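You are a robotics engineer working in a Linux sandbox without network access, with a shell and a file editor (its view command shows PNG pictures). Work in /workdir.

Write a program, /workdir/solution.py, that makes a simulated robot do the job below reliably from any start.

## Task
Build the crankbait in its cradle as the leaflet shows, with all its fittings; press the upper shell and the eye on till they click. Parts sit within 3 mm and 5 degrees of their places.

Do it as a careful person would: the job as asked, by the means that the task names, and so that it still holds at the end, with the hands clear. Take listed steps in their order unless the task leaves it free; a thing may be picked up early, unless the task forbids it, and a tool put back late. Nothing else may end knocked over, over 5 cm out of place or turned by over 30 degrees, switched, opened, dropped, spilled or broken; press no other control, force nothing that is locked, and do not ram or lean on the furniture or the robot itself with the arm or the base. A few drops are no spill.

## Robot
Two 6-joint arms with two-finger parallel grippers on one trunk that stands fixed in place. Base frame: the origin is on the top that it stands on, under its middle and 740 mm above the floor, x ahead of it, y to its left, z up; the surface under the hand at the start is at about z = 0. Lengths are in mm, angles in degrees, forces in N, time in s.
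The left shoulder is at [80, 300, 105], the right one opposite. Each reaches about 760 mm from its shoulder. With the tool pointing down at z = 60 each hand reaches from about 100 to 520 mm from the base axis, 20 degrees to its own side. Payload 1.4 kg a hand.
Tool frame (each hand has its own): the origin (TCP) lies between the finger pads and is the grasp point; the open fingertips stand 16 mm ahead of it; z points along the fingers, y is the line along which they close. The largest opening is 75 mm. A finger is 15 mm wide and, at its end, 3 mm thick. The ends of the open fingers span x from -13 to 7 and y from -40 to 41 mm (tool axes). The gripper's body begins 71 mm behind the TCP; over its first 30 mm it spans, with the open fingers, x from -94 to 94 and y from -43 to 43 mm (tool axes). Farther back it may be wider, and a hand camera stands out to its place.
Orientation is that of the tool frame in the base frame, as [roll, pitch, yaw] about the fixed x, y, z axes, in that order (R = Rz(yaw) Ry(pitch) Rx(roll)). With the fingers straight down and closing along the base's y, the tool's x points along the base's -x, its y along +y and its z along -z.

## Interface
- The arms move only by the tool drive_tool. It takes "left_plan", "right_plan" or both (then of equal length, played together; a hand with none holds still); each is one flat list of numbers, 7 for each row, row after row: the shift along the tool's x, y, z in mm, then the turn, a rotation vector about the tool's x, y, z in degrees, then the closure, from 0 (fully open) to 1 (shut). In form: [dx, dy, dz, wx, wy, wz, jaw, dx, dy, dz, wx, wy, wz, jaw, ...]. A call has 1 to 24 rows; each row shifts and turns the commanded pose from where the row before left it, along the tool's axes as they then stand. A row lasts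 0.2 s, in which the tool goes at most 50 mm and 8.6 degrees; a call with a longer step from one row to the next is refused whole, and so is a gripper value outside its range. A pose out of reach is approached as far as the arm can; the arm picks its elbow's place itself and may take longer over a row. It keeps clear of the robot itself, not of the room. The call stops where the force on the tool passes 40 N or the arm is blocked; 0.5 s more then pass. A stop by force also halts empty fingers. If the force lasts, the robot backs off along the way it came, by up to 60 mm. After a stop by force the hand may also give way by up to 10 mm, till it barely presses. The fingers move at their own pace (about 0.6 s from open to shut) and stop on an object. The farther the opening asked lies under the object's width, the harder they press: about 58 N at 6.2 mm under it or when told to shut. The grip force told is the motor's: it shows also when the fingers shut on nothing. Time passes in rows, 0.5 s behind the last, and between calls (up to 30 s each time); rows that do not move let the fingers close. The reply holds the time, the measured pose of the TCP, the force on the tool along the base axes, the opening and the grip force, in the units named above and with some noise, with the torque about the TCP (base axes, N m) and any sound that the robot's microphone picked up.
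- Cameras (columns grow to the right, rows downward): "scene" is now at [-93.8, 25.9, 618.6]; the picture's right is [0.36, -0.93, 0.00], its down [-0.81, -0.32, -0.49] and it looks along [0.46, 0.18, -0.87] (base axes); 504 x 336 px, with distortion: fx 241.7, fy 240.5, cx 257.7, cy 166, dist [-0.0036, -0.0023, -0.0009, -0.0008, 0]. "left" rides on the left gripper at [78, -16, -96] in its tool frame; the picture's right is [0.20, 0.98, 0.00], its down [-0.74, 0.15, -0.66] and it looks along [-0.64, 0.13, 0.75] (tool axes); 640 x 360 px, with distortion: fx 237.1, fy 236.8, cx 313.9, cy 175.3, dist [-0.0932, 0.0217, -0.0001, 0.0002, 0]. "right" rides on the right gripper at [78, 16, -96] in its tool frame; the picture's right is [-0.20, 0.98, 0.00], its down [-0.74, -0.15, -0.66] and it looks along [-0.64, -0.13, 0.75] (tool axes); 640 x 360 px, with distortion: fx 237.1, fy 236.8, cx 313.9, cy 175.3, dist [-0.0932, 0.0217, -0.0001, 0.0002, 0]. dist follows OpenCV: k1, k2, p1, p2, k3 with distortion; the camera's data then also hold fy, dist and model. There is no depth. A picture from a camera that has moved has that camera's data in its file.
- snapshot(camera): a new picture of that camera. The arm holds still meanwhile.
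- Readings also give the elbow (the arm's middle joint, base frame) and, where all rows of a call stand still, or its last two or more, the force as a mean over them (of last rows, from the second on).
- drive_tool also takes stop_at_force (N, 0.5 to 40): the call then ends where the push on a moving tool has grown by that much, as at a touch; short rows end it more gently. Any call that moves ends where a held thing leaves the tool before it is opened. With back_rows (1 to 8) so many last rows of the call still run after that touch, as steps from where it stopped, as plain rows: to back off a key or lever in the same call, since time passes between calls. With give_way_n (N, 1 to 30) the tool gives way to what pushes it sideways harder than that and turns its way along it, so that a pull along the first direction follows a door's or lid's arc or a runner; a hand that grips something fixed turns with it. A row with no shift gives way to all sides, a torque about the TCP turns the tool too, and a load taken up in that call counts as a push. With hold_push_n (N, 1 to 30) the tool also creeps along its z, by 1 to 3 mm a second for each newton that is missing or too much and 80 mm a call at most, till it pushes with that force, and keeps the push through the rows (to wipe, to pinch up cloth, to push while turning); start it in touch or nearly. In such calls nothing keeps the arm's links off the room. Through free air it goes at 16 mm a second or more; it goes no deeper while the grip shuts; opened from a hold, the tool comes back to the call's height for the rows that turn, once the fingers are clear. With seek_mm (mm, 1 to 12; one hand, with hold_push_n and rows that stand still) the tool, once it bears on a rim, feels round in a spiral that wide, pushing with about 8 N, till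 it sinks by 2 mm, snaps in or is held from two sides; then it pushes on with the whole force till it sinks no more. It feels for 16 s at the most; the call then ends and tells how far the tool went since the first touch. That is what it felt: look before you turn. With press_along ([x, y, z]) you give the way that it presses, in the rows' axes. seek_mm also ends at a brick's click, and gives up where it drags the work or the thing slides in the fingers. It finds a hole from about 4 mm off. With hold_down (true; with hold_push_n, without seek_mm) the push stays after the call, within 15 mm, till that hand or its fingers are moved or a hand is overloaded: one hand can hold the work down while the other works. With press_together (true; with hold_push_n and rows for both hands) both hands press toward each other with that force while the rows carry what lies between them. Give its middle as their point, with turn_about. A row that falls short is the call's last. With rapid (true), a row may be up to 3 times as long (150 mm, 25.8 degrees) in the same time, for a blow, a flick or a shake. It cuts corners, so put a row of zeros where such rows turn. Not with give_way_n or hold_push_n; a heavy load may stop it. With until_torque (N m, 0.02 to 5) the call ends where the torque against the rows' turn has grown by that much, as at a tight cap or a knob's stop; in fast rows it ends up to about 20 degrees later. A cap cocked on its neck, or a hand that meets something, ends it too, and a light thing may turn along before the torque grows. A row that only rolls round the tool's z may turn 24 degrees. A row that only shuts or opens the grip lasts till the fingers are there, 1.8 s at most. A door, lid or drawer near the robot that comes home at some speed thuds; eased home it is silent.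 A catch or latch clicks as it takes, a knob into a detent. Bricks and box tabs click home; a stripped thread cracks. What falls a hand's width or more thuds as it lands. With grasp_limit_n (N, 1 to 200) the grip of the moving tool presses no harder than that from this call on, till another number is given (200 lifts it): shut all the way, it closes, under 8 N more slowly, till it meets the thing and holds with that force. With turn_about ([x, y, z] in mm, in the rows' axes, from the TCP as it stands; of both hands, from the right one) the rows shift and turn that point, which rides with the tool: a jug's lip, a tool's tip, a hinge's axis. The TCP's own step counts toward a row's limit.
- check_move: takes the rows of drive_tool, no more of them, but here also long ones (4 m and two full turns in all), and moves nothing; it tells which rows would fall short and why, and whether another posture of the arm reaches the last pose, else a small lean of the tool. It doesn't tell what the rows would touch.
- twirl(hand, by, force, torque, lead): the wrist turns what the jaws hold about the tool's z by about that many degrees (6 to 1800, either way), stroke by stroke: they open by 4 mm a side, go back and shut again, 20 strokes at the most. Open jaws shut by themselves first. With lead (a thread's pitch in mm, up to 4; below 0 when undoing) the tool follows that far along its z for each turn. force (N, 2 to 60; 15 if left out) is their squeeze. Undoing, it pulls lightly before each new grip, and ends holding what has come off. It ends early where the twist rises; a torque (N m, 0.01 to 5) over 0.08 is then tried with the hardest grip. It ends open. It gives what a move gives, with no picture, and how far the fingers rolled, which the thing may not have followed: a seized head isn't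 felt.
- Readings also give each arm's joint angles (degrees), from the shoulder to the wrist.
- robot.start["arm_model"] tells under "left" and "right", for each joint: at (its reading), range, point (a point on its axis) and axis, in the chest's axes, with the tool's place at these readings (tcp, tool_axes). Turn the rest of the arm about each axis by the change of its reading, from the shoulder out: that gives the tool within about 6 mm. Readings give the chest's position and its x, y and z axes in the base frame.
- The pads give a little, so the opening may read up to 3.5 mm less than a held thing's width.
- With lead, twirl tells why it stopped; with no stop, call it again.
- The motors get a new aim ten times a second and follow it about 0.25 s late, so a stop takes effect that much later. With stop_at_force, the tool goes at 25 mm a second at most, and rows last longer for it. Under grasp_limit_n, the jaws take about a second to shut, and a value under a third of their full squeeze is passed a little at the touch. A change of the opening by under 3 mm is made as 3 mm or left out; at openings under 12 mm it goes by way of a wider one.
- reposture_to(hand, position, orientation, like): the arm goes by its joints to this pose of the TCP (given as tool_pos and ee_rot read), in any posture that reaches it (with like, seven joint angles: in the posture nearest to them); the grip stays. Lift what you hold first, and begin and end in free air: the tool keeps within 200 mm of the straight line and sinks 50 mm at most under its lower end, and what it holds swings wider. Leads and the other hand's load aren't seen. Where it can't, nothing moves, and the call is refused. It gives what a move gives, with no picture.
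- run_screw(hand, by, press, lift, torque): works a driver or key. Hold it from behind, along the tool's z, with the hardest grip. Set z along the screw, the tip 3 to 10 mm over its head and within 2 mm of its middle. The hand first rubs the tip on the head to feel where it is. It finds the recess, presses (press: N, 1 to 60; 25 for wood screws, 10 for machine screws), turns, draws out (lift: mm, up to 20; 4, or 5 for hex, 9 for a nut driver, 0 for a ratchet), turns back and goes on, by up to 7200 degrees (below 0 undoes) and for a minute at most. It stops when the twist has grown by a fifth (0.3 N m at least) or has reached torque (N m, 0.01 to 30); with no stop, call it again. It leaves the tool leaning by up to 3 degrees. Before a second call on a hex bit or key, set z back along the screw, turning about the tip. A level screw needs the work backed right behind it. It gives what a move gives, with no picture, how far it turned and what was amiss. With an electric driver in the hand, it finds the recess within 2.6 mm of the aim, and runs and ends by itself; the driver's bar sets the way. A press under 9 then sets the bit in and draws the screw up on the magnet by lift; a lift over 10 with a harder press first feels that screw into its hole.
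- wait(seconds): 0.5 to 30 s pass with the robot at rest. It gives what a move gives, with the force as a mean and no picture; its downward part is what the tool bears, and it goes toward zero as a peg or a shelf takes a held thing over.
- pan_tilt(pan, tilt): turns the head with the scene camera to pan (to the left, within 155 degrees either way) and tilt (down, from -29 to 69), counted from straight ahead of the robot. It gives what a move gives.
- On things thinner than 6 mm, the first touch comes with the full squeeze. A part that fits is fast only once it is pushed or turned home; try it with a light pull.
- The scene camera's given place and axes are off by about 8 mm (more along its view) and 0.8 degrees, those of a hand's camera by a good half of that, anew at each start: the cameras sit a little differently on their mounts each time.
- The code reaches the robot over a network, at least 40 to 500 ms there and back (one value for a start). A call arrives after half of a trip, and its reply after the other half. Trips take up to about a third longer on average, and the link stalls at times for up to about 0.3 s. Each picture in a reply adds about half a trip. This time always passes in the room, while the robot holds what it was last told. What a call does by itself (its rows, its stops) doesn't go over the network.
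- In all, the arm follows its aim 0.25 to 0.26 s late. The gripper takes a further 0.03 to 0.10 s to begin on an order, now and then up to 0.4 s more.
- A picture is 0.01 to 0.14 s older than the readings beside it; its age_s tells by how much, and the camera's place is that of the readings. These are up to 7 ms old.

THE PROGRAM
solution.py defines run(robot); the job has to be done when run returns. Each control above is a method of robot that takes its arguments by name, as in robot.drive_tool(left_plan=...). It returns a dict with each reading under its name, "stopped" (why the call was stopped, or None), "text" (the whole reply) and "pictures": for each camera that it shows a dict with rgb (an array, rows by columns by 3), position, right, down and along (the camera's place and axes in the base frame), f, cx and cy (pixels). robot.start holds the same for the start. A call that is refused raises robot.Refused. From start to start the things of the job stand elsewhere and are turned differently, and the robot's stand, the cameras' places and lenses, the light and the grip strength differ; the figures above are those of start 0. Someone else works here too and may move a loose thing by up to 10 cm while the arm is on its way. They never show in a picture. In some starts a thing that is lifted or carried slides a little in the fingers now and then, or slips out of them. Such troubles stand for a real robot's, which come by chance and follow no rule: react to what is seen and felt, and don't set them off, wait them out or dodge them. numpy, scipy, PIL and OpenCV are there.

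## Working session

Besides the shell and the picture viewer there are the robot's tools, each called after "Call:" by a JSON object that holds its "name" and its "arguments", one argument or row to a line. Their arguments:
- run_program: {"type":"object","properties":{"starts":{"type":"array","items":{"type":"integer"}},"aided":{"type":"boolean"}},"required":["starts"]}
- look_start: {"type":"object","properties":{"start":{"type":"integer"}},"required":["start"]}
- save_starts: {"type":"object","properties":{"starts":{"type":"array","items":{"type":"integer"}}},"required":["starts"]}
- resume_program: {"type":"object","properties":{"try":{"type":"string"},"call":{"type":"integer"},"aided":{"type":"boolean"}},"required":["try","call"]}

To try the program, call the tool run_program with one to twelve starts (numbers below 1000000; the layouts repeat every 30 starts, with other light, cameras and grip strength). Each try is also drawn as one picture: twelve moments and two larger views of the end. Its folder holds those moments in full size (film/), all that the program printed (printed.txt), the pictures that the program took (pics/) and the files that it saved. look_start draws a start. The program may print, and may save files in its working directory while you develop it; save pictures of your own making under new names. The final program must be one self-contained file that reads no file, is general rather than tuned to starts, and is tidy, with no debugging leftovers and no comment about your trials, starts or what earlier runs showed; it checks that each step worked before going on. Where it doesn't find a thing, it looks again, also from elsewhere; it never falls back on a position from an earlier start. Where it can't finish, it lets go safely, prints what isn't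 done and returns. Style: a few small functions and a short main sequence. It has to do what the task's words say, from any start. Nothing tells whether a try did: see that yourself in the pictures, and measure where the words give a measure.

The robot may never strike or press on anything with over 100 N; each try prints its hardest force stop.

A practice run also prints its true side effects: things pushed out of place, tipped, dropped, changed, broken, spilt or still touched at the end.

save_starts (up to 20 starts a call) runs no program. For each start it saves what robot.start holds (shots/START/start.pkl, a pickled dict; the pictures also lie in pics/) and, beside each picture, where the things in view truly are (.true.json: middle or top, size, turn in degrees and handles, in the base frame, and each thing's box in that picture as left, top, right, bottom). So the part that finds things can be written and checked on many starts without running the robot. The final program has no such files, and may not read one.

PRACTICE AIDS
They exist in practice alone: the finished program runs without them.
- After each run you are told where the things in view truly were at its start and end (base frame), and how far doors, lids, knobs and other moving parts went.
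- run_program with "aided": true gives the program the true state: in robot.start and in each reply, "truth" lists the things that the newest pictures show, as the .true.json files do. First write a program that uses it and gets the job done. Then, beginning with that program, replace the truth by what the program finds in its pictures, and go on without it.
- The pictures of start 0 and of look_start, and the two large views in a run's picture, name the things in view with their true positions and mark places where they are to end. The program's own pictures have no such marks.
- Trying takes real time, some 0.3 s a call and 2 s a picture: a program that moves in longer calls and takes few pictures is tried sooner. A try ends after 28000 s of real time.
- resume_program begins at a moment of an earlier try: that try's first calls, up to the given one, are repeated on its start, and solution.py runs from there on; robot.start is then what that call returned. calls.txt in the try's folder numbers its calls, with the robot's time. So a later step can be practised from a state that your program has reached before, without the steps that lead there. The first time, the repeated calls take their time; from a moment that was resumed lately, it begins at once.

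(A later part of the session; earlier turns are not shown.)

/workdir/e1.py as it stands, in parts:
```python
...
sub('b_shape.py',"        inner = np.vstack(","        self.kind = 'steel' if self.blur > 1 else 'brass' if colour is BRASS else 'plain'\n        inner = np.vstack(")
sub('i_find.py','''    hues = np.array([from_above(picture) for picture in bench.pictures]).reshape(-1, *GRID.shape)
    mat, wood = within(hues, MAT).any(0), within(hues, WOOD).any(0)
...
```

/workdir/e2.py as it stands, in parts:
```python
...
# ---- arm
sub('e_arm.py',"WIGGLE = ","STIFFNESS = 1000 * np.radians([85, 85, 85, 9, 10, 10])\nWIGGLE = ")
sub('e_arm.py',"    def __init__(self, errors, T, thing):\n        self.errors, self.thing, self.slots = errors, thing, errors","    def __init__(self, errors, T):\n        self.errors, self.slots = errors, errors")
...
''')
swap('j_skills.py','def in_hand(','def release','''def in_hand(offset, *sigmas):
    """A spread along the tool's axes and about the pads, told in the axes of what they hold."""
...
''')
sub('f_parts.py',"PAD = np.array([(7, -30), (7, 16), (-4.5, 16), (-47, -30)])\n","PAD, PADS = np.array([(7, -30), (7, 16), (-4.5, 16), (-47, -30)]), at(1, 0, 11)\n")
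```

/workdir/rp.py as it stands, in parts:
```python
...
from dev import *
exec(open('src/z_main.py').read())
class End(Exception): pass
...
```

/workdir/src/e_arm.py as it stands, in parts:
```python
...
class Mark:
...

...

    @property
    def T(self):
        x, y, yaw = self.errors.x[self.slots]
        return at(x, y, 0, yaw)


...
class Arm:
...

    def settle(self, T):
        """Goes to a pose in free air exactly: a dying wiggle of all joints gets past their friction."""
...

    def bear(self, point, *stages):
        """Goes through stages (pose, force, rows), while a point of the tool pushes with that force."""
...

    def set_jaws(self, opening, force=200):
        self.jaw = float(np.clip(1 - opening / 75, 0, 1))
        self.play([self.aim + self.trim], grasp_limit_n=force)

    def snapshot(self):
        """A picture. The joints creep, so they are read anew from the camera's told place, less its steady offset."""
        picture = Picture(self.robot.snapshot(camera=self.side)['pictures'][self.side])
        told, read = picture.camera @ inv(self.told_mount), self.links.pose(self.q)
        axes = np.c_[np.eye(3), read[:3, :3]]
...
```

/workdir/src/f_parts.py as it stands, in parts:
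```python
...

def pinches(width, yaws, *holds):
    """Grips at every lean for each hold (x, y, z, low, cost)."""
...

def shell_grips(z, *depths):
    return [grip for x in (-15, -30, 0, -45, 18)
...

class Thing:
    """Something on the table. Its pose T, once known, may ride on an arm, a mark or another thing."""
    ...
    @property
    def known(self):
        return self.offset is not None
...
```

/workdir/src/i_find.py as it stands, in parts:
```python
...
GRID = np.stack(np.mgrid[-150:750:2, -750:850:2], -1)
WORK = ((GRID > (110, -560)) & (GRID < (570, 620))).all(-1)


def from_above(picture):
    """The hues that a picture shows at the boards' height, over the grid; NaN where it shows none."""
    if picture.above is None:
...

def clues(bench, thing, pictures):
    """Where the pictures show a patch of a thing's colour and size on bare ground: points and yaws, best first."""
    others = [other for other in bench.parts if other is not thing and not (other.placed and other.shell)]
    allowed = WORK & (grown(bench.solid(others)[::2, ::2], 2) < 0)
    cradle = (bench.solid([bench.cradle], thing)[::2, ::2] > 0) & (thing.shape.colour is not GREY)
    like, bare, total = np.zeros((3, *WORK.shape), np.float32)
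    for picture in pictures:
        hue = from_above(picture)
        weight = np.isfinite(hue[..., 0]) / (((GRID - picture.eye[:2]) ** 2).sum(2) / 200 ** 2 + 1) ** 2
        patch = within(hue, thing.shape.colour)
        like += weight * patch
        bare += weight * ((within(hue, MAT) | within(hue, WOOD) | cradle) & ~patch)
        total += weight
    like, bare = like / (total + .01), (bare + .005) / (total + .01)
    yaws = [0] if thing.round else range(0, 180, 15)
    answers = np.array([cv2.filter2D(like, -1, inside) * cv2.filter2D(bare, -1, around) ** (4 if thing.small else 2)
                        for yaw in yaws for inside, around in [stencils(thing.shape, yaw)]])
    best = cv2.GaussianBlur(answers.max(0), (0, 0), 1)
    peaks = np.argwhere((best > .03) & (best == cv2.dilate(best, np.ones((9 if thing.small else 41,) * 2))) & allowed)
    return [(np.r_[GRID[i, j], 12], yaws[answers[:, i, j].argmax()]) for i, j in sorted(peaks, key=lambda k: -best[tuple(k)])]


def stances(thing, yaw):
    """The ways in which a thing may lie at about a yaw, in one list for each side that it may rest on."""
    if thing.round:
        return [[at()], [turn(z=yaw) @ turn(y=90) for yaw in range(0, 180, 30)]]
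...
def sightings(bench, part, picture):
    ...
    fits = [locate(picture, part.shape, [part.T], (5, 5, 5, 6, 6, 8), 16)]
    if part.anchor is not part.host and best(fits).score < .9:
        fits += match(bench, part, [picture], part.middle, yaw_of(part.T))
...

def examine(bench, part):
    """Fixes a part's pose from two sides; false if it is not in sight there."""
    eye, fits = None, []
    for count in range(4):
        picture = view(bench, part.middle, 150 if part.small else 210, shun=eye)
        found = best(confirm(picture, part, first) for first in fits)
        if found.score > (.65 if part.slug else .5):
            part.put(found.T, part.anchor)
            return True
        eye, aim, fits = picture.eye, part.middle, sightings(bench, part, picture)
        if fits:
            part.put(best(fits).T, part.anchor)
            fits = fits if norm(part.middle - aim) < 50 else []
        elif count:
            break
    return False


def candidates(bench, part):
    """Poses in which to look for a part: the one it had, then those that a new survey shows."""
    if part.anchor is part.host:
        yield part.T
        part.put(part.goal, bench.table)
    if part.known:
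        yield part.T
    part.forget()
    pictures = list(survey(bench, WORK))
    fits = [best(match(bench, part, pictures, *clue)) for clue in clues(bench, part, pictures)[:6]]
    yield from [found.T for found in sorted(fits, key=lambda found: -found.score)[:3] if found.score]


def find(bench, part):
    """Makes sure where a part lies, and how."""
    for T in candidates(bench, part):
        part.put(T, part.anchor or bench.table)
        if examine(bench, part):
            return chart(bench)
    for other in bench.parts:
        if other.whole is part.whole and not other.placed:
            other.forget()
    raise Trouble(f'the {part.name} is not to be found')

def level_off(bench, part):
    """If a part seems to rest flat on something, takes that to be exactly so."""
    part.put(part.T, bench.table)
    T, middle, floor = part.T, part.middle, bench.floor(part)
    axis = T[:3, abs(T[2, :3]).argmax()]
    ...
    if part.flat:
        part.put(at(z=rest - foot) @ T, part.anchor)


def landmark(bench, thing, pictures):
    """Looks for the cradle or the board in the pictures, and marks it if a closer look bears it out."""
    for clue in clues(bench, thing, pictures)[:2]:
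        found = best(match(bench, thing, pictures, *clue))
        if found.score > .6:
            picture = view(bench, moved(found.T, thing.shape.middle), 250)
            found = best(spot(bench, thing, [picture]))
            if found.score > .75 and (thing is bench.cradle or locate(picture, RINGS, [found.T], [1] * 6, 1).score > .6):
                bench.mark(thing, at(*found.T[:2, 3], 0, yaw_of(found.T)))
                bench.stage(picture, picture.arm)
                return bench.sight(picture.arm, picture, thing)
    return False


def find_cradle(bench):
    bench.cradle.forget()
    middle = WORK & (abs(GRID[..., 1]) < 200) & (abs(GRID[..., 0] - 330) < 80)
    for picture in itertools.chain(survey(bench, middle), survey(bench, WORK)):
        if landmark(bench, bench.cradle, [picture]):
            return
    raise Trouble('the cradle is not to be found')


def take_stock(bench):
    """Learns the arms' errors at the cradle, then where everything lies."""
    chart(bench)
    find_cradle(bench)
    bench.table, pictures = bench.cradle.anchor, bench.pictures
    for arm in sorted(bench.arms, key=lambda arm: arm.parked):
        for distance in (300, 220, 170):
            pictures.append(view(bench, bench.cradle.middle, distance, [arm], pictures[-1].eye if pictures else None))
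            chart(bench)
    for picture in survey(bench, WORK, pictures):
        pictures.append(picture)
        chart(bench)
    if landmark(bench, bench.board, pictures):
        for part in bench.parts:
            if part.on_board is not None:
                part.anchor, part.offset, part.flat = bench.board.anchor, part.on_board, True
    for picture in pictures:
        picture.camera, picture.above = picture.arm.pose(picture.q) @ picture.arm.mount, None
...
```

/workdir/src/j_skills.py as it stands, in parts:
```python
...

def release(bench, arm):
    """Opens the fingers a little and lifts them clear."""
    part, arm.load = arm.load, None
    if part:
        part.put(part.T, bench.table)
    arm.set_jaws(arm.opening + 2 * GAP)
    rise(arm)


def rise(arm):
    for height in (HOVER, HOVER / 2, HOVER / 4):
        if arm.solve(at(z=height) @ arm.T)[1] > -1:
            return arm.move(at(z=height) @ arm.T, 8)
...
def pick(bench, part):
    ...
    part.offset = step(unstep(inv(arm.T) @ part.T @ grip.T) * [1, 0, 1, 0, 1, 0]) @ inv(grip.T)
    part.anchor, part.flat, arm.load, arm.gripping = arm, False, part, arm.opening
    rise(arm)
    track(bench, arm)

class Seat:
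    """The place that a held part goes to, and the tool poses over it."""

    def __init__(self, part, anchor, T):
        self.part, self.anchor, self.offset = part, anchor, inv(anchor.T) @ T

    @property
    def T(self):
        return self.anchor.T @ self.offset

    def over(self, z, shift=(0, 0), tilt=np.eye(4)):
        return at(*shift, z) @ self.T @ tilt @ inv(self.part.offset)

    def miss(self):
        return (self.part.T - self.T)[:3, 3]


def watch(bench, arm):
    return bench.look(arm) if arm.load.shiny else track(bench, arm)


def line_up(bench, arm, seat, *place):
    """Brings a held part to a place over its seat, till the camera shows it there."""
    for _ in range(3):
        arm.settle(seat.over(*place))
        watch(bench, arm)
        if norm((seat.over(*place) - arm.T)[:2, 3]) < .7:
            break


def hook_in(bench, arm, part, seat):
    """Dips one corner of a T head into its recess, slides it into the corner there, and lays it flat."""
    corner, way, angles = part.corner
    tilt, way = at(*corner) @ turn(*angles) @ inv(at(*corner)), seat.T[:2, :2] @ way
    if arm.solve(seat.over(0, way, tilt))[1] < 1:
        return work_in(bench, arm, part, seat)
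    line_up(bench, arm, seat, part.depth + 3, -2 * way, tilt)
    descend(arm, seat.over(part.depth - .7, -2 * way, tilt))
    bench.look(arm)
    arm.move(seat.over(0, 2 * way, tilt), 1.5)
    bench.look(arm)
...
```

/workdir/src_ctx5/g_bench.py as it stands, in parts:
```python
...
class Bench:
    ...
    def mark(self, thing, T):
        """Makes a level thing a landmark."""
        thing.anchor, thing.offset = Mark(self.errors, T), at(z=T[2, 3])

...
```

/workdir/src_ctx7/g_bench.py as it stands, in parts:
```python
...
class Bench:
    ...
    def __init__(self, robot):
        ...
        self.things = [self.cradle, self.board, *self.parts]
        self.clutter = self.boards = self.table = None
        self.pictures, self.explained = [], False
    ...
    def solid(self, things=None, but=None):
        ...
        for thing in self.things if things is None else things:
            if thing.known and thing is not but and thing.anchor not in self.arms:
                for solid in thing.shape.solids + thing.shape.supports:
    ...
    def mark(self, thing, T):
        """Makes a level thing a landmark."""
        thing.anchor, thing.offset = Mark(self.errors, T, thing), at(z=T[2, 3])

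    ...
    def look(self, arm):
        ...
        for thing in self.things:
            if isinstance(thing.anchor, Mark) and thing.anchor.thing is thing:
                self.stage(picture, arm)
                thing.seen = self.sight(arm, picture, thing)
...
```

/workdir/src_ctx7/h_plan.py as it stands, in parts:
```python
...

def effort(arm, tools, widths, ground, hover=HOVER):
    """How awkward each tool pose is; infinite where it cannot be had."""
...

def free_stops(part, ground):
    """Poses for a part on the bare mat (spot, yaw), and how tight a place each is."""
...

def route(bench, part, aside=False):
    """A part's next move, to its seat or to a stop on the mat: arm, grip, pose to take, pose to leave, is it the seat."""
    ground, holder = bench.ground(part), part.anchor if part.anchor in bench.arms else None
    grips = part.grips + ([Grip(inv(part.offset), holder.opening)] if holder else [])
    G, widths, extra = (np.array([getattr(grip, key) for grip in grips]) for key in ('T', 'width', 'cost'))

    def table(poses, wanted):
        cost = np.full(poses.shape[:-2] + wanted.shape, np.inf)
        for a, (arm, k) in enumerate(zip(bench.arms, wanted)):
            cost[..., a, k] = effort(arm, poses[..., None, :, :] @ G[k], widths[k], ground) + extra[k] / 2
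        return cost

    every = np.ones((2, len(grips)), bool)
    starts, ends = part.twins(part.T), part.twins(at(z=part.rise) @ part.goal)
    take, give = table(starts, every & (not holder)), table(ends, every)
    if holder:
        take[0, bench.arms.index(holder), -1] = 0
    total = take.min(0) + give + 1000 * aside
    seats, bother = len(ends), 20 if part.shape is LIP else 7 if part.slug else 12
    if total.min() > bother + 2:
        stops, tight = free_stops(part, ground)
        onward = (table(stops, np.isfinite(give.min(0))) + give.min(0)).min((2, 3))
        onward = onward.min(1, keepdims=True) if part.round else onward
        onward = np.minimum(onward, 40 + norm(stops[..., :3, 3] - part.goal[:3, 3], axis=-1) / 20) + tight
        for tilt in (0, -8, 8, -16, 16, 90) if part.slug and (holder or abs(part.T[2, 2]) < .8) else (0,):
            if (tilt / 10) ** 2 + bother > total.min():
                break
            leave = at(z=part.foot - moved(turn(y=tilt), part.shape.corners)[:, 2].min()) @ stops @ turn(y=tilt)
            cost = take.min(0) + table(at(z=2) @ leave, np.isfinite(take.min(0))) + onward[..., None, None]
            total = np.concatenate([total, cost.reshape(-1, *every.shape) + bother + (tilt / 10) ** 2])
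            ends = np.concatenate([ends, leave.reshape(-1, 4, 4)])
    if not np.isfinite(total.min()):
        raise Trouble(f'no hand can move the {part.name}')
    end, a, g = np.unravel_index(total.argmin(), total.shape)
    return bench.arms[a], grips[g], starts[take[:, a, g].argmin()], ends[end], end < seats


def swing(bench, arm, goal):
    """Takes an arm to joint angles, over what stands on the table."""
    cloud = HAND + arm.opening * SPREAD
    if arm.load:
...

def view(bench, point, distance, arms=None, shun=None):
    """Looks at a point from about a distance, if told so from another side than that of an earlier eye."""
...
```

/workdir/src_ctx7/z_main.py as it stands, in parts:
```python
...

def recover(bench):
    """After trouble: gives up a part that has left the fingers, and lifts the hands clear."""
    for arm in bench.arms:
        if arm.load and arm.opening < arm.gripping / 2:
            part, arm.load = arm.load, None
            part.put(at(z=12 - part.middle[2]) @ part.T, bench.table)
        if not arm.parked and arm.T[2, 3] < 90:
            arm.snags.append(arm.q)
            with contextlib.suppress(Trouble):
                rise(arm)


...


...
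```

```bash
cd /workdir; cat > e3.py <<'E'
from ed import *
swap('e_arm.py','    def settle(','    def bear','''    def wiggle(self, T):
        """Goes to a pose with a dying wiggle of all joints, which gets past their friction; gives the joints' miss."""
        path = self.line(T)
        self.play([*self.lead(path), *(path[-1] + WIGGLE * self.links.senses)])
        return self.q - path[-1]

    def settle(self, T):
        """Goes to a pose in free air exactly."""
        for _ in range(3):
            miss = np.clip(self.wiggle(T), -1.5, 1.5)
            self.trim = np.clip(self.trim + miss * np.where(abs(miss) > .45, .8, .3), -2, 2)
            if abs(miss).max() < .55:
                break

''')
sub('e_arm.py','''        self.play([self.aim + self.trim], grasp_limit_n=force)
''','''        self.play([self.aim + self.trim], grasp_limit_n=force)

    def clicked(self, reply):
        self.clicks += 'click' in reply['text']
        return reply
''')
s=open('src/e_arm.py').read().replace('''
    def clicked(self, reply):
        self.clicks += 'click' in reply['text']
        return reply
''',''); open('src/e_arm.py','w').write(s)
sub('e_arm.py',"        picture = Picture(self.robot.snapshot(camera=self.side)['pictures'][self.side])\n","        reply = self.robot.snapshot(camera=self.side)\n        self.clicks += 'click' in reply['text']\n        picture = Picture(reply['pictures'][self.side])\n")

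# ---- parts
swap('f_parts.py','def pinches(','def shell_grips','''def pinches(width, yaws, *holds, rest=np.eye(4), leans=range(-30, 41, 10)):
    """Grips at every lean for each hold (x, y, z, low, cost) on a part that lies in some pose of rest."""
    return [Grip(inv(rest) @ pinch(*hold, yaw, lean), width, cost) for *hold, cost in holds for yaw in yaws
            for lean in leans]


''')
swap('f_parts.py','class Thing:',None,'''def hanger_grips():
    tipped = [Grip(hand(0, y, 1.25, yaw, lean) @ at(-1.25, 0, -13), 12.2, 6)
              for y in (-17.5, -20) for yaw in (90, -90) for lean in (-65, -50, -35, 35, 50, 65)]
    holds = (0, -18.5, 1.5, -2.5, 0), (0, -20, 1.5, -2.5, 1), (0, -18.5, 1.5, -.6, 2), (0, -18.5, 1.5, .3, 4)
    return pinches(12.2, (90, -90), *holds) + tipped


def fin_grips():
    return pinches(44, (0, 180), (52, 0, 1.5, -2.5, 0), (52, 0, 1.5, -.6, 2), (52, 0, 1.5, .3, 4))


def lip_grips():
    return pinches(2.8, (0, 180), (14, 0, 7, 2, 0), (29, 0, 4, -4, 1))


def eye_grips():
    leans = -33, -20, 0, 20, 35, 45
    return (pinches(12, [0], (0, 0, 5.5, 2.8, 0), (0, 0, 6.5, 4.8, 5))
            + pinches(12, (0, 180), (0, 0, 6, 1.5, 5), rest=at(z=6) @ turn(y=90) @ at(z=-4.2), leans=leans)
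            + pinches(12, [0], (0, 0, 4, .8, 5), rest=at(z=8) @ turn(x=180), leans=leans))


class Thing:
    """Something on the table. Its pose T, once known, may ride on an arm, a mark or another thing."""

    def __init__(self, name, shape):
        self.name, self.whole, self.host, self.anchor, self.offset, self.seen = name, shape, None, None, None, False
        self.slug, self.shell = shape in (WEIGHT, RATTLE), shape in (LOWER, UPPER)
        self.round, self.small = self.slug or shape is EYE, np.ptp(shape.corners[:, 0]) < 100

    @property
    def shape(self):
        return self.whole if self.held else self.whole.sunk if self.inserted else self.whole.loose

    @property
    def known(self):
        return self.offset is not None

    @property
    def held(self):
        return isinstance(self.anchor, Arm) or isinstance(self.anchor, Thing) and self.anchor.held

    @property
    def inserted(self):
        return self.host is not None and self.anchor is self.host

    @property
    def middle(self):
        return moved(self.T, self.shape.middle)

    @property
    def T(self):
        return self.offset if self.anchor is None else self.anchor.T @ self.offset

    def forget(self):
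        self.anchor = self.offset = None

    def put(self, T, anchor=None):
        self.anchor, self.offset = anchor, T if anchor is None else inv(anchor.T) @ T


class Hook:
    """How a part is hooked in: the corner that dips first, its tilt, and from where it then slides home."""

    def __init__(self, corner, tilt, start):
        self.corner, self.way = corner, np.r_[-np.sign(start), 0]
        self.entry = at(*start) @ at(*corner) @ turn(*tilt) @ inv(at(*corner))


class Part(Thing):
    """A thing that goes to a seat on its host; it starts to engage at a depth over that seat."""

    def __init__(self, name, shape, host, seat, depth, grips, on_board=None, hook=None, spots=()):
        super().__init__(name, shape)
        self.host, self.seat, self.depth, self.grips = host, seat, depth, grips
        self.on_board, self.hook, self.spots = on_board, hook, spots
        self.foot, self.rise = shape.corners[:, 2].min(), 3 if self.slug else 2 if shape is EYE else 0
        self.placed = self.flat = self.balked = False
        self.grip, self.clicks, self.tries = None, 0, 0

    @property
    def goal(self):
        return self.host.T @ self.seat

    def doubt(self):
        """Takes the part to be in its seat, till a look has shown whether it is."""
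        self.placed = False
        self.put(self.goal, self.host)

    def twins(self, T):
        """The poses that look the same as this one."""
        turns = [turn(z=yaw) for yaw in range(0, 360, 15)] if self.round else [at()]
        flips = [at(), at(z=20) @ turn(x=180)] if self.slug else [at()]
        return np.array([T @ flip @ spin for flip in flips for spin in turns])


def leaflet(cradle):
    """The parts in the order in which they go in."""
    lower = Part('lower shell', LOWER, cradle, at(z=24), 8, shell_grips(-3, (-8.5, 0), (-5, 3)))
    slugs = [Part(f'{name} {k % 2 + 1}', shape, lower, at(x, y, -10.5), 10.5, slug_grips(2 * radius - 1.2))
             for k, ((x, y, radius), (name, shape)) in
             enumerate(zip(POCKETS, 2 * [('weight', WEIGHT)] + 2 * [('rattle', RATTLE)]))]
    hangers = [Part(f'hanger {k + 1}', HANGER, lower, at(x, y, -3), 3, hanger_grips(), at(-66 + 50 * k, -52, 22.3),
                    Hook((8, 3, 0), (-11, 6), (-1.5, -1.5))) for k, (x, y) in enumerate(RECESSES)]
    diving_lip = Part('lip', LIP, lower, SLIT @ at(1.2), 11, lip_grips(), at(-75, 6, 26),
                      Hook((0, 1.4, -10.8), (-11, -4), (3, -1.4)))
    tail_fin = Part('fin', FIN, lower, at(65, 0, -3), 3, fin_grips(), at(21, -60, 22),
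                    Hook((0, 6.5, 0), (-6, -11), (1.5, -1.5)))
    upper = Part('upper shell', UPPER, lower, at(), 10, shell_grips(6, (1.8, 0), (4.5, 3)),
                 spots=[(0, 0), (-42, 4), (50, 0)])
    return [lower, *slugs, *hangers, diving_lip, tail_fin, upper,
            Part('eye', EYE, upper, at(*SOCKET, 10), 4, eye_grips(), at(45, 10, 18), spots=[(0, 0)])]
''')

# ---- bench
sub('g_bench.py','self.clutter = self.boards = self.table = None','self.clutter = self.boards = None')
sub('g_bench.py','''    def known(self):''','''    @property
    def clicks(self):
        return sum(arm.clicks for arm in self.arms)

    def known(self):''')
sub('g_bench.py','if thing.known and thing is not but and thing.anchor not in self.arms:','if thing.known and not thing.held and (but is None or but not in (thing, thing.anchor)):')
sub('g_bench.py','''        thing.anchor, thing.offset = Mark(self.errors, T, thing), at(z=T[2, 3])''','''        thing.anchor, thing.offset = Mark(self.errors, T), at(z=T[2, 3])''')
sub('g_bench.py','''            if isinstance(thing.anchor, Mark) and thing.anchor.thing is thing:
''','''            thing.seen = False
            if isinstance(thing.anchor, Mark):
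''')

# ---- planning
swap('h_plan.py','def effort(','def free_stops','''def effort(arm, tools, widths, ground, hover=HOVER, slack=0):
    """How awkward each tool pose is; infinite where it cannot be had, even with some slack."""
    shape, widths = tools.shape[:-2], np.broadcast_to(widths, tools.shape[:-2]).ravel()
    tools = tools.reshape(-1, 4, 4)
    cost = np.full(len(tools), np.inf)
    likely = np.nonzero((arm.links.solve(tools, rounds=0)[1] > -8) & (tools[:, 2, 2] < -.5))[0]
    for k in np.array_split(likely, len(likely) // 400 + 1):
        q, room = arm.solve(tools[k], 2)
        room = np.minimum(room - 2.5, arm.solve(at(z=hover) @ tools[k], 2)[1]) if hover else room - 2.5
        hard, soft = sunk(ground, tools[k], HAND + widths[k, None, None] * SPREAD)
        steep = np.maximum(-tools[k, 2, :3] @ unit(np.array([-78, 0, 112])), .2)
        awkward = np.minimum(1 / steep ** 2 - 1, 7) + 4 * (1 + tools[k, 2, 2])
        tight = np.maximum([(8 - room) / 3, soft / 4, 2 * hard, (60 - q[:, 2]) / 3 * bool(hover)], 0).sum(0)
        snagged = sum(np.maximum(0, 6 - norm(q - snag, axis=1) / 5) for snag in arm.snags)
        cost[k] = np.where((room > -slack / 2) & (hard < .1 + slack), awkward + tight + snagged, np.inf)
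    return cost.reshape(shape)


''')
swap('h_plan.py','def route(','def swing','''def route(bench, part, aside=False):
    """A part's next move, to its seat or to a stop on the mat.

    Gives the arm, the grip, the poses in which to take and to leave the part, and whether that is its seat.
    """
    ground, holder = bench.ground(part), part.anchor if part.held else None
    grips = part.grips + ([Grip(inv(part.offset), holder.opening)] if holder else [])
    G, widths, extra = (np.array([getattr(grip, key) for grip in grips]) for key in ('T', 'width', 'cost'))

    def table(poses, wanted, slack=0):
        cost = np.full(poses.shape[:-2] + wanted.shape, np.inf)
        for a, (arm, k) in enumerate(zip(bench.arms, wanted)):
            cost[..., a, k] = effort(arm, poses[..., None, :, :] @ G[k], widths[k], ground, slack=slack) + extra[k] / 2
        return cost

    every = np.ones((2, len(grips)), bool)
    starts, ends = part.twins(part.T), part.twins(at(z=part.rise) @ part.goal)
    take, give = table(starts, every & (not holder), 3 * (part.tries > 6)), table(ends, every)
    if holder:
        take[0, bench.arms.index(holder), -1] = 0
        give[..., -1] = table(ends, take[0] == 0, 4)[..., -1]
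    if part.hook:
        entry = table(at(z=part.depth) @ ends @ part.hook.entry, every, 4)
        give = np.maximum(give, np.minimum(entry, give + 15))
    total = take.min(0) + give + 1000 * aside
    seats, bother = len(ends), 25 if part.shape is LIP else 7 if part.slug else 12
    if total.min() > bother + 2:
        stops, tight = free_stops(part, ground)
        onward = (table(stops, np.isfinite(give.min(0))) + give.min(0)).min((2, 3))
        onward = onward.min(1, keepdims=True) if part.round else onward
        onward = np.minimum(onward, 40 + norm(stops[..., :3, 3] - part.goal[:3, 3], axis=-1) / 20) + tight
        askew = holder or abs(tilt_of(part.T) - 180 * (part.slug and part.T[2, 2] < 0)) > 25
        for tilt in (0, -8, 8, -16, 16, 90, 104) if askew else (0,):
            trouble = bother + (tilt / 10) ** 2 + 40 * (tilt != 0 and part.shape is LIP)
            if trouble > total.min():
                break
            leaning = turn(*tilt * abs(G[0, :3, 1]))
            leave = at(z=part.foot - moved(leaning, part.shape.corners)[:, 2].min()) @ stops @ leaning
            cost = take.min(0) + table(at(z=2) @ leave, np.isfinite(take.min(0)), 4 if holder else 2)
            total = np.concatenate([total, (cost + onward[..., None, None]).reshape(-1, *every.shape) + trouble])
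            ends = np.concatenate([ends, leave.reshape(-1, 4, 4)])
    if not np.isfinite(total.min()):
        raise Trouble(f'no hand can move the {part.name}')
    end, a, g = np.unravel_index(total.argmin(), total.shape)
    return bench.arms[a], grips[g], starts[take[:, a, g].argmin()], ends[end], end < seats


''')
swap('h_plan.py','def view(',None,'''def view(bench, point, distance, arms=None, shun=()):
    """Looks at a point from about a distance, and from another side than any of the eyes to shun."""
    ground, options = [bench.ground()[1] + margin for margin in (10, 50)], []
    turned = np.array([hand(0, 0, 0, yaw, lean) for yaw in range(0, 360, 15) for lean in range(-30, 56, 7)])
    for arm, farther, aside in itertools.product(arms or bench.arms, (1, .85, 1.25), (0, -.55, .55)):
        cameras, tools = turned @ arm.mount, turned.copy()
        rays = cameras[:, :3, :3] @ unit(np.array([aside, -.35, 1]))
        tools[:, :3, 3] = point - farther * distance * rays - cameras[:, :3, 3]
        cost = 3 * arm.parked + 8 * abs(farther - 1) + 3 * abs(aside) + 6 * (1 + rays[:, 2])
        cost += abs(arm.links.solve(tools, rounds=0)[0] - arm.q).max(1) / 100
        for eye in shun:
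            apart = .4 if norm((eye - point)[:2]) < 1 else .85
            cost += 12 * np.maximum(0, 1 - norm(rays - unit(point - eye), axis=1) / apart)
        k = cost < min([option[0] for option in options], default=np.inf)
        if k.any():
            cost = cost[k] + effort(arm, tools[k], 75, ground, 0)
            options.append((cost.min(), arm, tools[k][cost.argmin()]))
    cost, arm, T = min(options, key=lambda option: option[0])
    if not np.isfinite(cost):
        raise Trouble('no hand camera can look there')
    travel(bench, arm, T)
    return bench.look(arm)
''')

# ---- finding
swap('i_find.py','def clues(','def stances','''def clues(bench, thing, pictures):
    """Where the pictures show a patch of a thing's colour and size on bare ground: points and yaws, best first."""
    others = [part for part in bench.parts if part is not thing and thing.host and not (part.placed and part.shell)]
    area = np.s_[90:400, 60:720]
    allowed = (WORK & (grown(bench.solid(others)[::2, ::2], 2) < 0))[area]
    cradle = (bench.solid([bench.cradle], thing)[::2, ::2][area] > 0) & (thing.shape.colour is not GREY)
    like, bare, total = np.zeros((3, *allowed.shape), np.float32)
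    for picture in pictures:
        hue = from_above(picture)[area]
        weight = np.isfinite(hue[..., 0]) / (((GRID[area] - picture.eye[:2]) ** 2 @ [1, 1]) / 200 ** 2 + 1) ** 2
        patch = within(hue, thing.shape.colour)
        like += weight * patch
        bare += weight * ((within(hue, MAT) | within(hue, WOOD) | cradle) & ~patch)
        total += weight
    like, bare = like / (total + .01), (bare + .005) / (total + .01)
    yaws = [0] if thing.round else range(0, 180, 15)
    answers = np.array([cv2.filter2D(like, -1, inside) * cv2.filter2D(bare, -1, around) ** (4 if thing.small else 2)
                        for yaw in yaws for inside, around in [stencils(thing.shape, yaw)]])
    top = cv2.GaussianBlur(answers.max(0), (0, 0), 1)
    peaks = np.argwhere((top > .03) & (top == cv2.dilate(top, np.ones((9 if thing.small else 41,) * 2))) & allowed)
    return [(np.r_[GRID[area][i, j], 12], yaws[answers[:, i, j].argmax()])
            for i, j in sorted(peaks, key=lambda k: -top[tuple(k)])]


''')
sub('i_find.py',"    if part.anchor is not part.host and best(fits).score < .9:","    if best(fits).score < .9:")
swap('i_find.py','def examine(','def level_off','''def examine(bench, part):
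    """Fixes a loose part's pose from two sides; false if it is not in sight there."""
    eyes, fits = [], []
    for count in range(4):
        picture = view(bench, part.middle, 150 if part.small else 210, shun=eyes[-1:])
        found = best(confirm(picture, part, first) for first in fits)
        if found.score > (.65 if part.slug else .5):
            part.put(found.T)
            return True
        eyes, aim, fits = [picture.eye], part.middle, sightings(bench, part, picture)
        if fits:
            part.put(best(fits).T)
            fits = fits if norm(part.middle - aim) < 50 else []
        elif count:
            break
    return False


def seated(bench, part):
    """Whether two or three slanting views together show a part in its seat."""
    views = []
    while len(views) < 3:
        shun = [part.middle + UP] + [picture.eye for picture, _ in views]
        views.append((view(bench, part.middle, 150 if part.small else 210, shun=shun), part.shape))
        need_cradle(bench)
        if len(views) > 1:
            found = fit(views, part.goal, spread(1.5, 1.5, 2, 4, 4, 3))
            turned = inv(part.goal) @ found.T
            miss = moved(turned, part.shape.middle) - part.shape.middle
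            off = [norm(miss[:2]), abs(miss[2]), tilt_of(turned), 0 if part.round else abs(yaw_of(turned))]
            if found.score > .5 and np.less(off, LEEWAY[part.whole]).all():
                return True
    return False


def candidates(bench, part):
    """Poses in which to look for a part: the one it had, then those that a new survey shows."""
    if part.known:
        yield part.T
    part.forget()
    bench.pictures = []
    take_stock(bench)
    if part.on_board is not None and bench.board.known and not part.grip:
        yield bench.board.T @ part.on_board
    fits = [best(match(bench, part, bench.pictures, *clue)) for clue in clues(bench, part, bench.pictures)[:6]]
    yield from [found.T for found in sorted(fits, key=lambda found: -found.score)[:3] if found.score]


def find(bench, part):
    """Makes sure where a part lies, and how."""
    for T in candidates(bench, part):
        part.put(T)
        if examine(bench, part):
            return chart(bench)
    for other in bench.parts:
        if other.whole is part.whole and other.anchor is None:
            other.forget()
    part.doubt()
    raise Trouble(f'the {part.name} is not to be found')


''')
sub('i_find.py',"    part.put(part.T, bench.table)\n    T, middle","    T, middle")
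sub('i_find.py',"        part.put(at(z=rest - foot) @ T, part.anchor)","        part.put(at(z=rest - foot) @ T)")
swap('i_find.py','def landmark(',None,'''def landmark(bench, thing, pictures):
    """Looks for the cradle or the board in the pictures, and marks it if a closer look bears it out."""
    bare = .7 if bench.parts[0].anchor is thing else 1
    for clue in clues(bench, thing, pictures)[:2]:
        found = best(match(bench, thing, pictures, *clue))
        if found.score > .6 * bare:
            picture = view(bench, moved(found.T, thing.shape.middle), 250)
            found = best(spot(bench, thing, [picture]))
            if found.score > .75 * bare and (thing is bench.cradle
                                             or locate(picture, RINGS, [found.T], [1] * 6, 1).score > .6):
                bench.mark(thing, at(*found.T[:2, 3], 0, yaw_of(found.T)))
                bench.stage(picture, picture.arm)
                return bench.sight(picture.arm, picture, thing)
    return False


def find_cradle(bench):
    middle = WORK & (abs(GRID[..., 1]) < 200) & (abs(GRID[..., 0] - 330) < 80)
    for picture in itertools.chain(survey(bench, middle), survey(bench, WORK)):
        if landmark(bench, bench.cradle, [picture]):
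            return
    raise Trouble('the cradle is not to be found')


def need_cradle(bench):
    """Makes sure that the cradle stands where it stood, if the last look did not show it."""
    if any(thing.seen for thing in bench.things if thing is bench.cradle or thing.shell):
        return
    view(bench, bench.cradle.middle, 250)
    if not bench.cradle.seen:
        for part in bench.parts:
            if part.shell and part.placed:
                part.doubt()
        find_cradle(bench)
    raise Trouble('the cradle was lost from sight')


def take_stock(bench):
    """Looks over the whole table, and finds the board if it is not where it was."""
    pictures, fresh, board_seen = bench.pictures, bench.pictures != [], False
    for picture in survey(bench, WORK, pictures):
        pictures.append(picture)
        board_seen |= bench.board.seen
        if fresh:
            chart(bench)
    if not board_seen:
        landmark(bench, bench.board, pictures)
    for picture in pictures:
        picture.camera, picture.above = picture.arm.pose(picture.q) @ picture.arm.mount, None
    chart(bench)


def get_bearings(bench):
    """Learns the arms' errors at the cradle, then where everything lies."""
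    chart(bench)
    find_cradle(bench)
    for arm in sorted(bench.arms, key=lambda arm: arm.parked):
        for distance in (300, 220, 170):
            shun = [picture.eye for picture in bench.pictures[-1:]]
            bench.pictures.append(view(bench, bench.cradle.middle, distance, [arm], shun))
            chart(bench)
    take_stock(bench)
    for part in sorted(bench.parts, key=lambda part: (part.on_board is None, part.small)):
        if part.on_board is not None and bench.board.known:
            part.anchor, part.offset, part.flat = bench.board, part.on_board, True
        elif (found := best(spot(bench, part, bench.pictures, 3 if part.small else 1))).score:
            part.put(found.T)
    chart(bench)
''')
sub('i_find.py','''WORK = ((GRID > (110, -560)) & (GRID < (570, 620))).all(-1)
''','''WORK = ((GRID > (110, -560)) & (GRID < (570, 620))).all(-1)
# How far a part may seem to be from its seat: sideways, in height, in tilt and in yaw.
LEEWAY = {LOWER: (2, 1.6, 3, 3), WEIGHT: (2.5, 4, 20, 1), RATTLE: (2.5, 4, 20, 1), HANGER: (1.4, 1.6, 7, 5),
          LIP: (2.4, 1.8, 4.5, 4.5), FIN: (1.8, 1.3, 3, 4), UPPER: (2.5, 3.8, 3, 3), EYE: (2, 3.6, 14, 1)}
''')

# ---- skills
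swap('j_skills.py','def release(','def rise','''def release(bench, arm):
    """Stops pushing, lets a part settle between the loosened fingers, and lifts them clear."""
    part, arm.load, opening = arm.load, None, arm.opening
    arm.play([arm.q] * 2)
    if part:
        part.put(part.T)
        arm.set_jaws(opening + 4.5)
    arm.set_jaws(opening + 2 * GAP)
    rise(arm)


''')
sub('j_skills.py',"    part.anchor, part.flat, arm.load, arm.gripping = arm, False, part, arm.opening\n","    part.anchor, part.grip, part.flat, part.clicks = arm, grip, False, bench.clicks\n    arm.load, arm.gripping = part, arm.opening\n")
swap('j_skills.py','class Seat:',None,'''class Seat:
    """The place that a held part goes to, and the tool poses over it."""

    def __init__(self, part, T, host=None):
        self.part, self.host, self.offset = part, host, inv(host.T) @ T if host else T

    @property
    def T(self):
        return self.host.T @ self.offset if self.host else self.offset

    def over(self, z, entry=np.eye(4)):
        return at(z=z) @ self.T @ entry @ inv(self.part.offset)

    def miss(self):
        return (self.part.T - self.T)[:3, 3]


def watch(bench, arm):
    return bench.look(arm) if arm.load.shape.colour in (GREY, BRASS) else track(bench, arm)


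def line_up(bench, arm, seat, *place, leeway=.7):
    """Brings a held part to a place over its seat, till the camera shows it there."""
    for _ in range(4):
        arm.settle(seat.over(*place))
        watch(bench, arm)
        if norm(((seat.over(*place) - arm.T) @ seat.part.offset)[:2, 3]) < leeway:
            break


def hook_in(bench, arm, part, seat):
    """Dips one corner of a part into its recess, pushes it into the corner there, and levels it.

    A part that has not caught slides on past its seat under that push.
    """
    entries = [step(unstep(part.hook.entry) * share) for share in (1, .7, .4, 0)]
    entry = next((E for E in entries if arm.solve(seat.over(part.depth, E))[1] > 1), entries[-1])
    line_up(bench, arm, seat, part.depth + 3, entry, leeway=.9)
    push, dip = 2.5 * seat.T[:3, :3] @ part.hook.way - UP, seat.over(part.depth - 3.5, entry)
    arm.bear(moved(part.offset, part.hook.corner), (dip, 0 * UP, 6), (dip, push, 6), (dip, push, 2),
             (seat.over(max(part.depth - 6, 0)), push, 6), (seat.over(0), push, 4))
    watch(bench, arm)
    miss = seat.miss()
    return norm(miss[:2]) < (4 if part.shape is LIP else 2.1) and miss[2] < max(part.depth - 6, 2.6)


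def work_in(bench, arm, part, seat):
    """Lowers a part into its seat with a wiggle. If it stands on the rim instead, that shows how deep it is held."""
    line_up(bench, arm, seat, part.depth + 4)
    arm.move(seat.over(part.depth - 1), 2)
    arm.wiggle(seat.over(max(part.depth - 5, part.rise - 1.5)))
    ray = unit(seat.T[:3, 3] - watch(bench, arm).eye)
    if part.shape is EYE:
        return norm(seat.miss()[:2]) < 1.8
    if seat.miss()[2] > part.depth - 1.6:
        part.put(at(*ray * np.clip(.7 * (part.depth - seat.miss()[2]) / ray[2], -2, 2)) @ part.T, arm)
        return False
    arm.wiggle(seat.over(part.rise - 1.5))
    watch(bench, arm)
    return seat.miss()[2] < part.depth - (6 if part.spots else 4)


def insert(bench, arm, part, end):
    """Brings a held part over its seat and puts it in; false if it will not go."""
    seat = Seat(part, at(z=-part.rise) @ end, part.host)
    for _ in range(3):
        travel(bench, arm, seat.over(HOVER))
        track(bench, arm)
        need_cradle(bench)
        if (hook_in if part.hook else work_in)(bench, arm, part, seat):
            release(bench, arm)
            part.doubt()
            return True
        arm.play([arm.q] * 2)
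        rise(arm)
    return False


def set_down(bench, arm, part, end):
    seat = Seat(part, end)
    travel(bench, arm, seat.over(HOVER / 2))
    track(bench, arm)
    arm.settle(seat.over(5))
    track(bench, arm)
    arm.move(seat.over(-4), 1.5)
    release(bench, arm)


def lay_aside(bench, part):
    arm, _, _, end, _ = route(bench, part, aside=True)
    set_down(bench, arm, part, end)


def press(bench, part, spot):
    """Pushes on a spot of a part with the shut fingers; true once the part has clicked."""
    x, y, z = point = moved(part.goal, [*spot, part.shape.corners[:, 2].max()])
    tools = np.array([pinch(x, y, z, z, yaw, lean) for yaw in range(0, 360, 15) for lean in range(-30, 41, 5)])
    ground = bench.ground()
    costs = np.array([effort(arm, at(z=6) @ tools, -2 * GAP, ground) + 10 * (1 + tools[:, 2, 2]) + arm.parked
                      for arm in bench.arms])
    a, k = np.unravel_index(costs.argmin(), costs.shape)
    if not np.isfinite(costs[a, k]):
        raise Trouble(f'no hand can press the {part.name}')
    arm, aim, tip = bench.arms[a], inv(part.goal) @ tools[k], moved(inv(tools[k]), point)
    arm.set_jaws(0, 30)
    travel(bench, arm, at(z=HOVER) @ part.goal @ aim)
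    bench.look(arm)
    need_cradle(bench)
    arm.settle(at(z=9) @ part.goal @ aim)
    bench.look(arm)
    touch = at(z=-1) @ part.goal @ aim
    for force in (17, 31):
        arm.bear(tip, (touch, 0 * UP, 6), (touch, -force * UP, 8), (touch, -force * UP, 5), (touch, 0 * UP, 5))
        if bench.clicks > part.clicks:
            break
    rise(arm)
    return bench.clicks > part.clicks
''')
swap('z_main.py','def recover(',None,'''def recover(bench):
    """After trouble: lifts the hands clear, and keeps them from the postures in which they met it."""
    for arm in bench.arms:
        if not arm.parked and arm.T[2, 3] < 90:
            arm.snags.append(arm.q)
            with contextlib.suppress(Trouble):
                rise(arm)


def accept(bench, part):
    """Takes a part to be done. A shell is a landmark from then on."""
    part.placed = True
    if part.shell:
        bench.mark(part, part.goal)
    for arm in bench.arms:
        arm.snags.clear()


def fetch(bench, part):
    if not (part.flat and part.anchor is bench.board):
        find(bench, part)
        level_off(bench, part)
    pick(bench, part)


def place(bench, part):
    """Takes a held part to its seat, or to the mat where that cannot be done with this grip."""
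    arm, _, _, end, seat = route(bench, part, part.balked)
    if seat:
        part.balked = not insert(bench, arm, part, end)
        return
    set_down(bench, arm, part, end)
    if part.balked:
        part.balked = False
        for other in bench.parts:
            if other.placed and (other is part.host or part.shape is UPPER):
                other.doubt()


def advance(bench, part):
    """Brings a part one step nearer to being done."""
    for arm in bench.arms:
        if arm.load and arm.load is not part:
            lay_aside(bench, arm.load)
    if part.held:
        place(bench, part)
    elif part.balked or not part.inserted or not seated(bench, part):
        fetch(bench, part)
        place(bench, part)
    elif part.spots and not any(press(bench, part, spot) for spot in part.spots):
        part.balked = True
    else:
        accept(bench, part)


def assemble(bench):
    while part := next((part for part in bench.parts if not part.placed), None):
        part.tries += 1
        if part.tries > 18:
            raise Trouble(f'the {part.name} would not go in')
        try:
            advance(bench, part)
        except Trouble as trouble:
            print(f'{trouble}; trying again')
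            part.flat = False
            recover(bench)


def withdraw(bench):
    """Sets down what a hand still holds, and takes both hands away."""
    for arm in bench.arms:
        with contextlib.suppress(Trouble):
            if arm.load:
                lay_aside(bench, arm.load)
        with contextlib.suppress(Trouble):
            park(bench, arm)


def run(robot):
    bench = Bench(robot)
    try:
        for arm in bench.arms:
            calibrate(arm)
        get_bearings(bench)
        assemble(bench)
    except Trouble as trouble:
        print(f'Stopped: {trouble}. Not done:', ', '.join(part.name for part in bench.parts if not part.placed))
    withdraw(bench)
''')
E
python3 e3.py && ./mk.sh && cat p2.py | head -60; grep -n "bench.table\|\.shiny\|\.corner\b" src/*.py
```

```text
from dev import *
import time
class FakeRobot:
    def __init__(s,st): s.start=pickle.load(open(f'shots/{st}/start.pkl','rb'))
exec(open('x_truth.py').read())
def bench_of(st):
    b=Bench(FakeRobot(st)); set_truth(b,[t for v in layout(st).values() for t in v]); return b
def lean_of(T): return np.degrees(np.arcsin(T[2,0]*-1))
if __name__=='__main__':
  for st in [int(a) for a in sys.argv[1:]] or STARTS:
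    b=bench_of(st); line='%2d'%st; t=time.time()
    for p in b.parts:
        if p.offset is None: line+=' %s:?'%p.name[:1]
        else:
          txt=''
          for k in range(3):
            try: arm,g,s,e,seat=route(b,p)
            except Trouble: txt+='XXX'; break
            txt+='%s%d/%d'%(arm.side[0].upper(),lean_of(s@g.T),lean_of(e@g.T))
            if seat: break
            txt+='>(%d,%d)'%tuple(e[:2,3]); p.put(at(*e[:2,3],-p.foot,yaw_of(e)))
          line+=' %s:%s'%(p.name[:2],txt)
        p.put(p.goal,p.host)
    print(line,'%.0fs'%(time.time()-t),flush=True)
src/f_parts.py:108:        self.corner, self.way = corner, np.r_[-np.sign(start), 0]
src/j_skills.py:140:    arm.bear(moved(part.offset, part.hook.corner), (dip, 0 * UP, 6), (dip, push, 6), (dip, push, 2),
```

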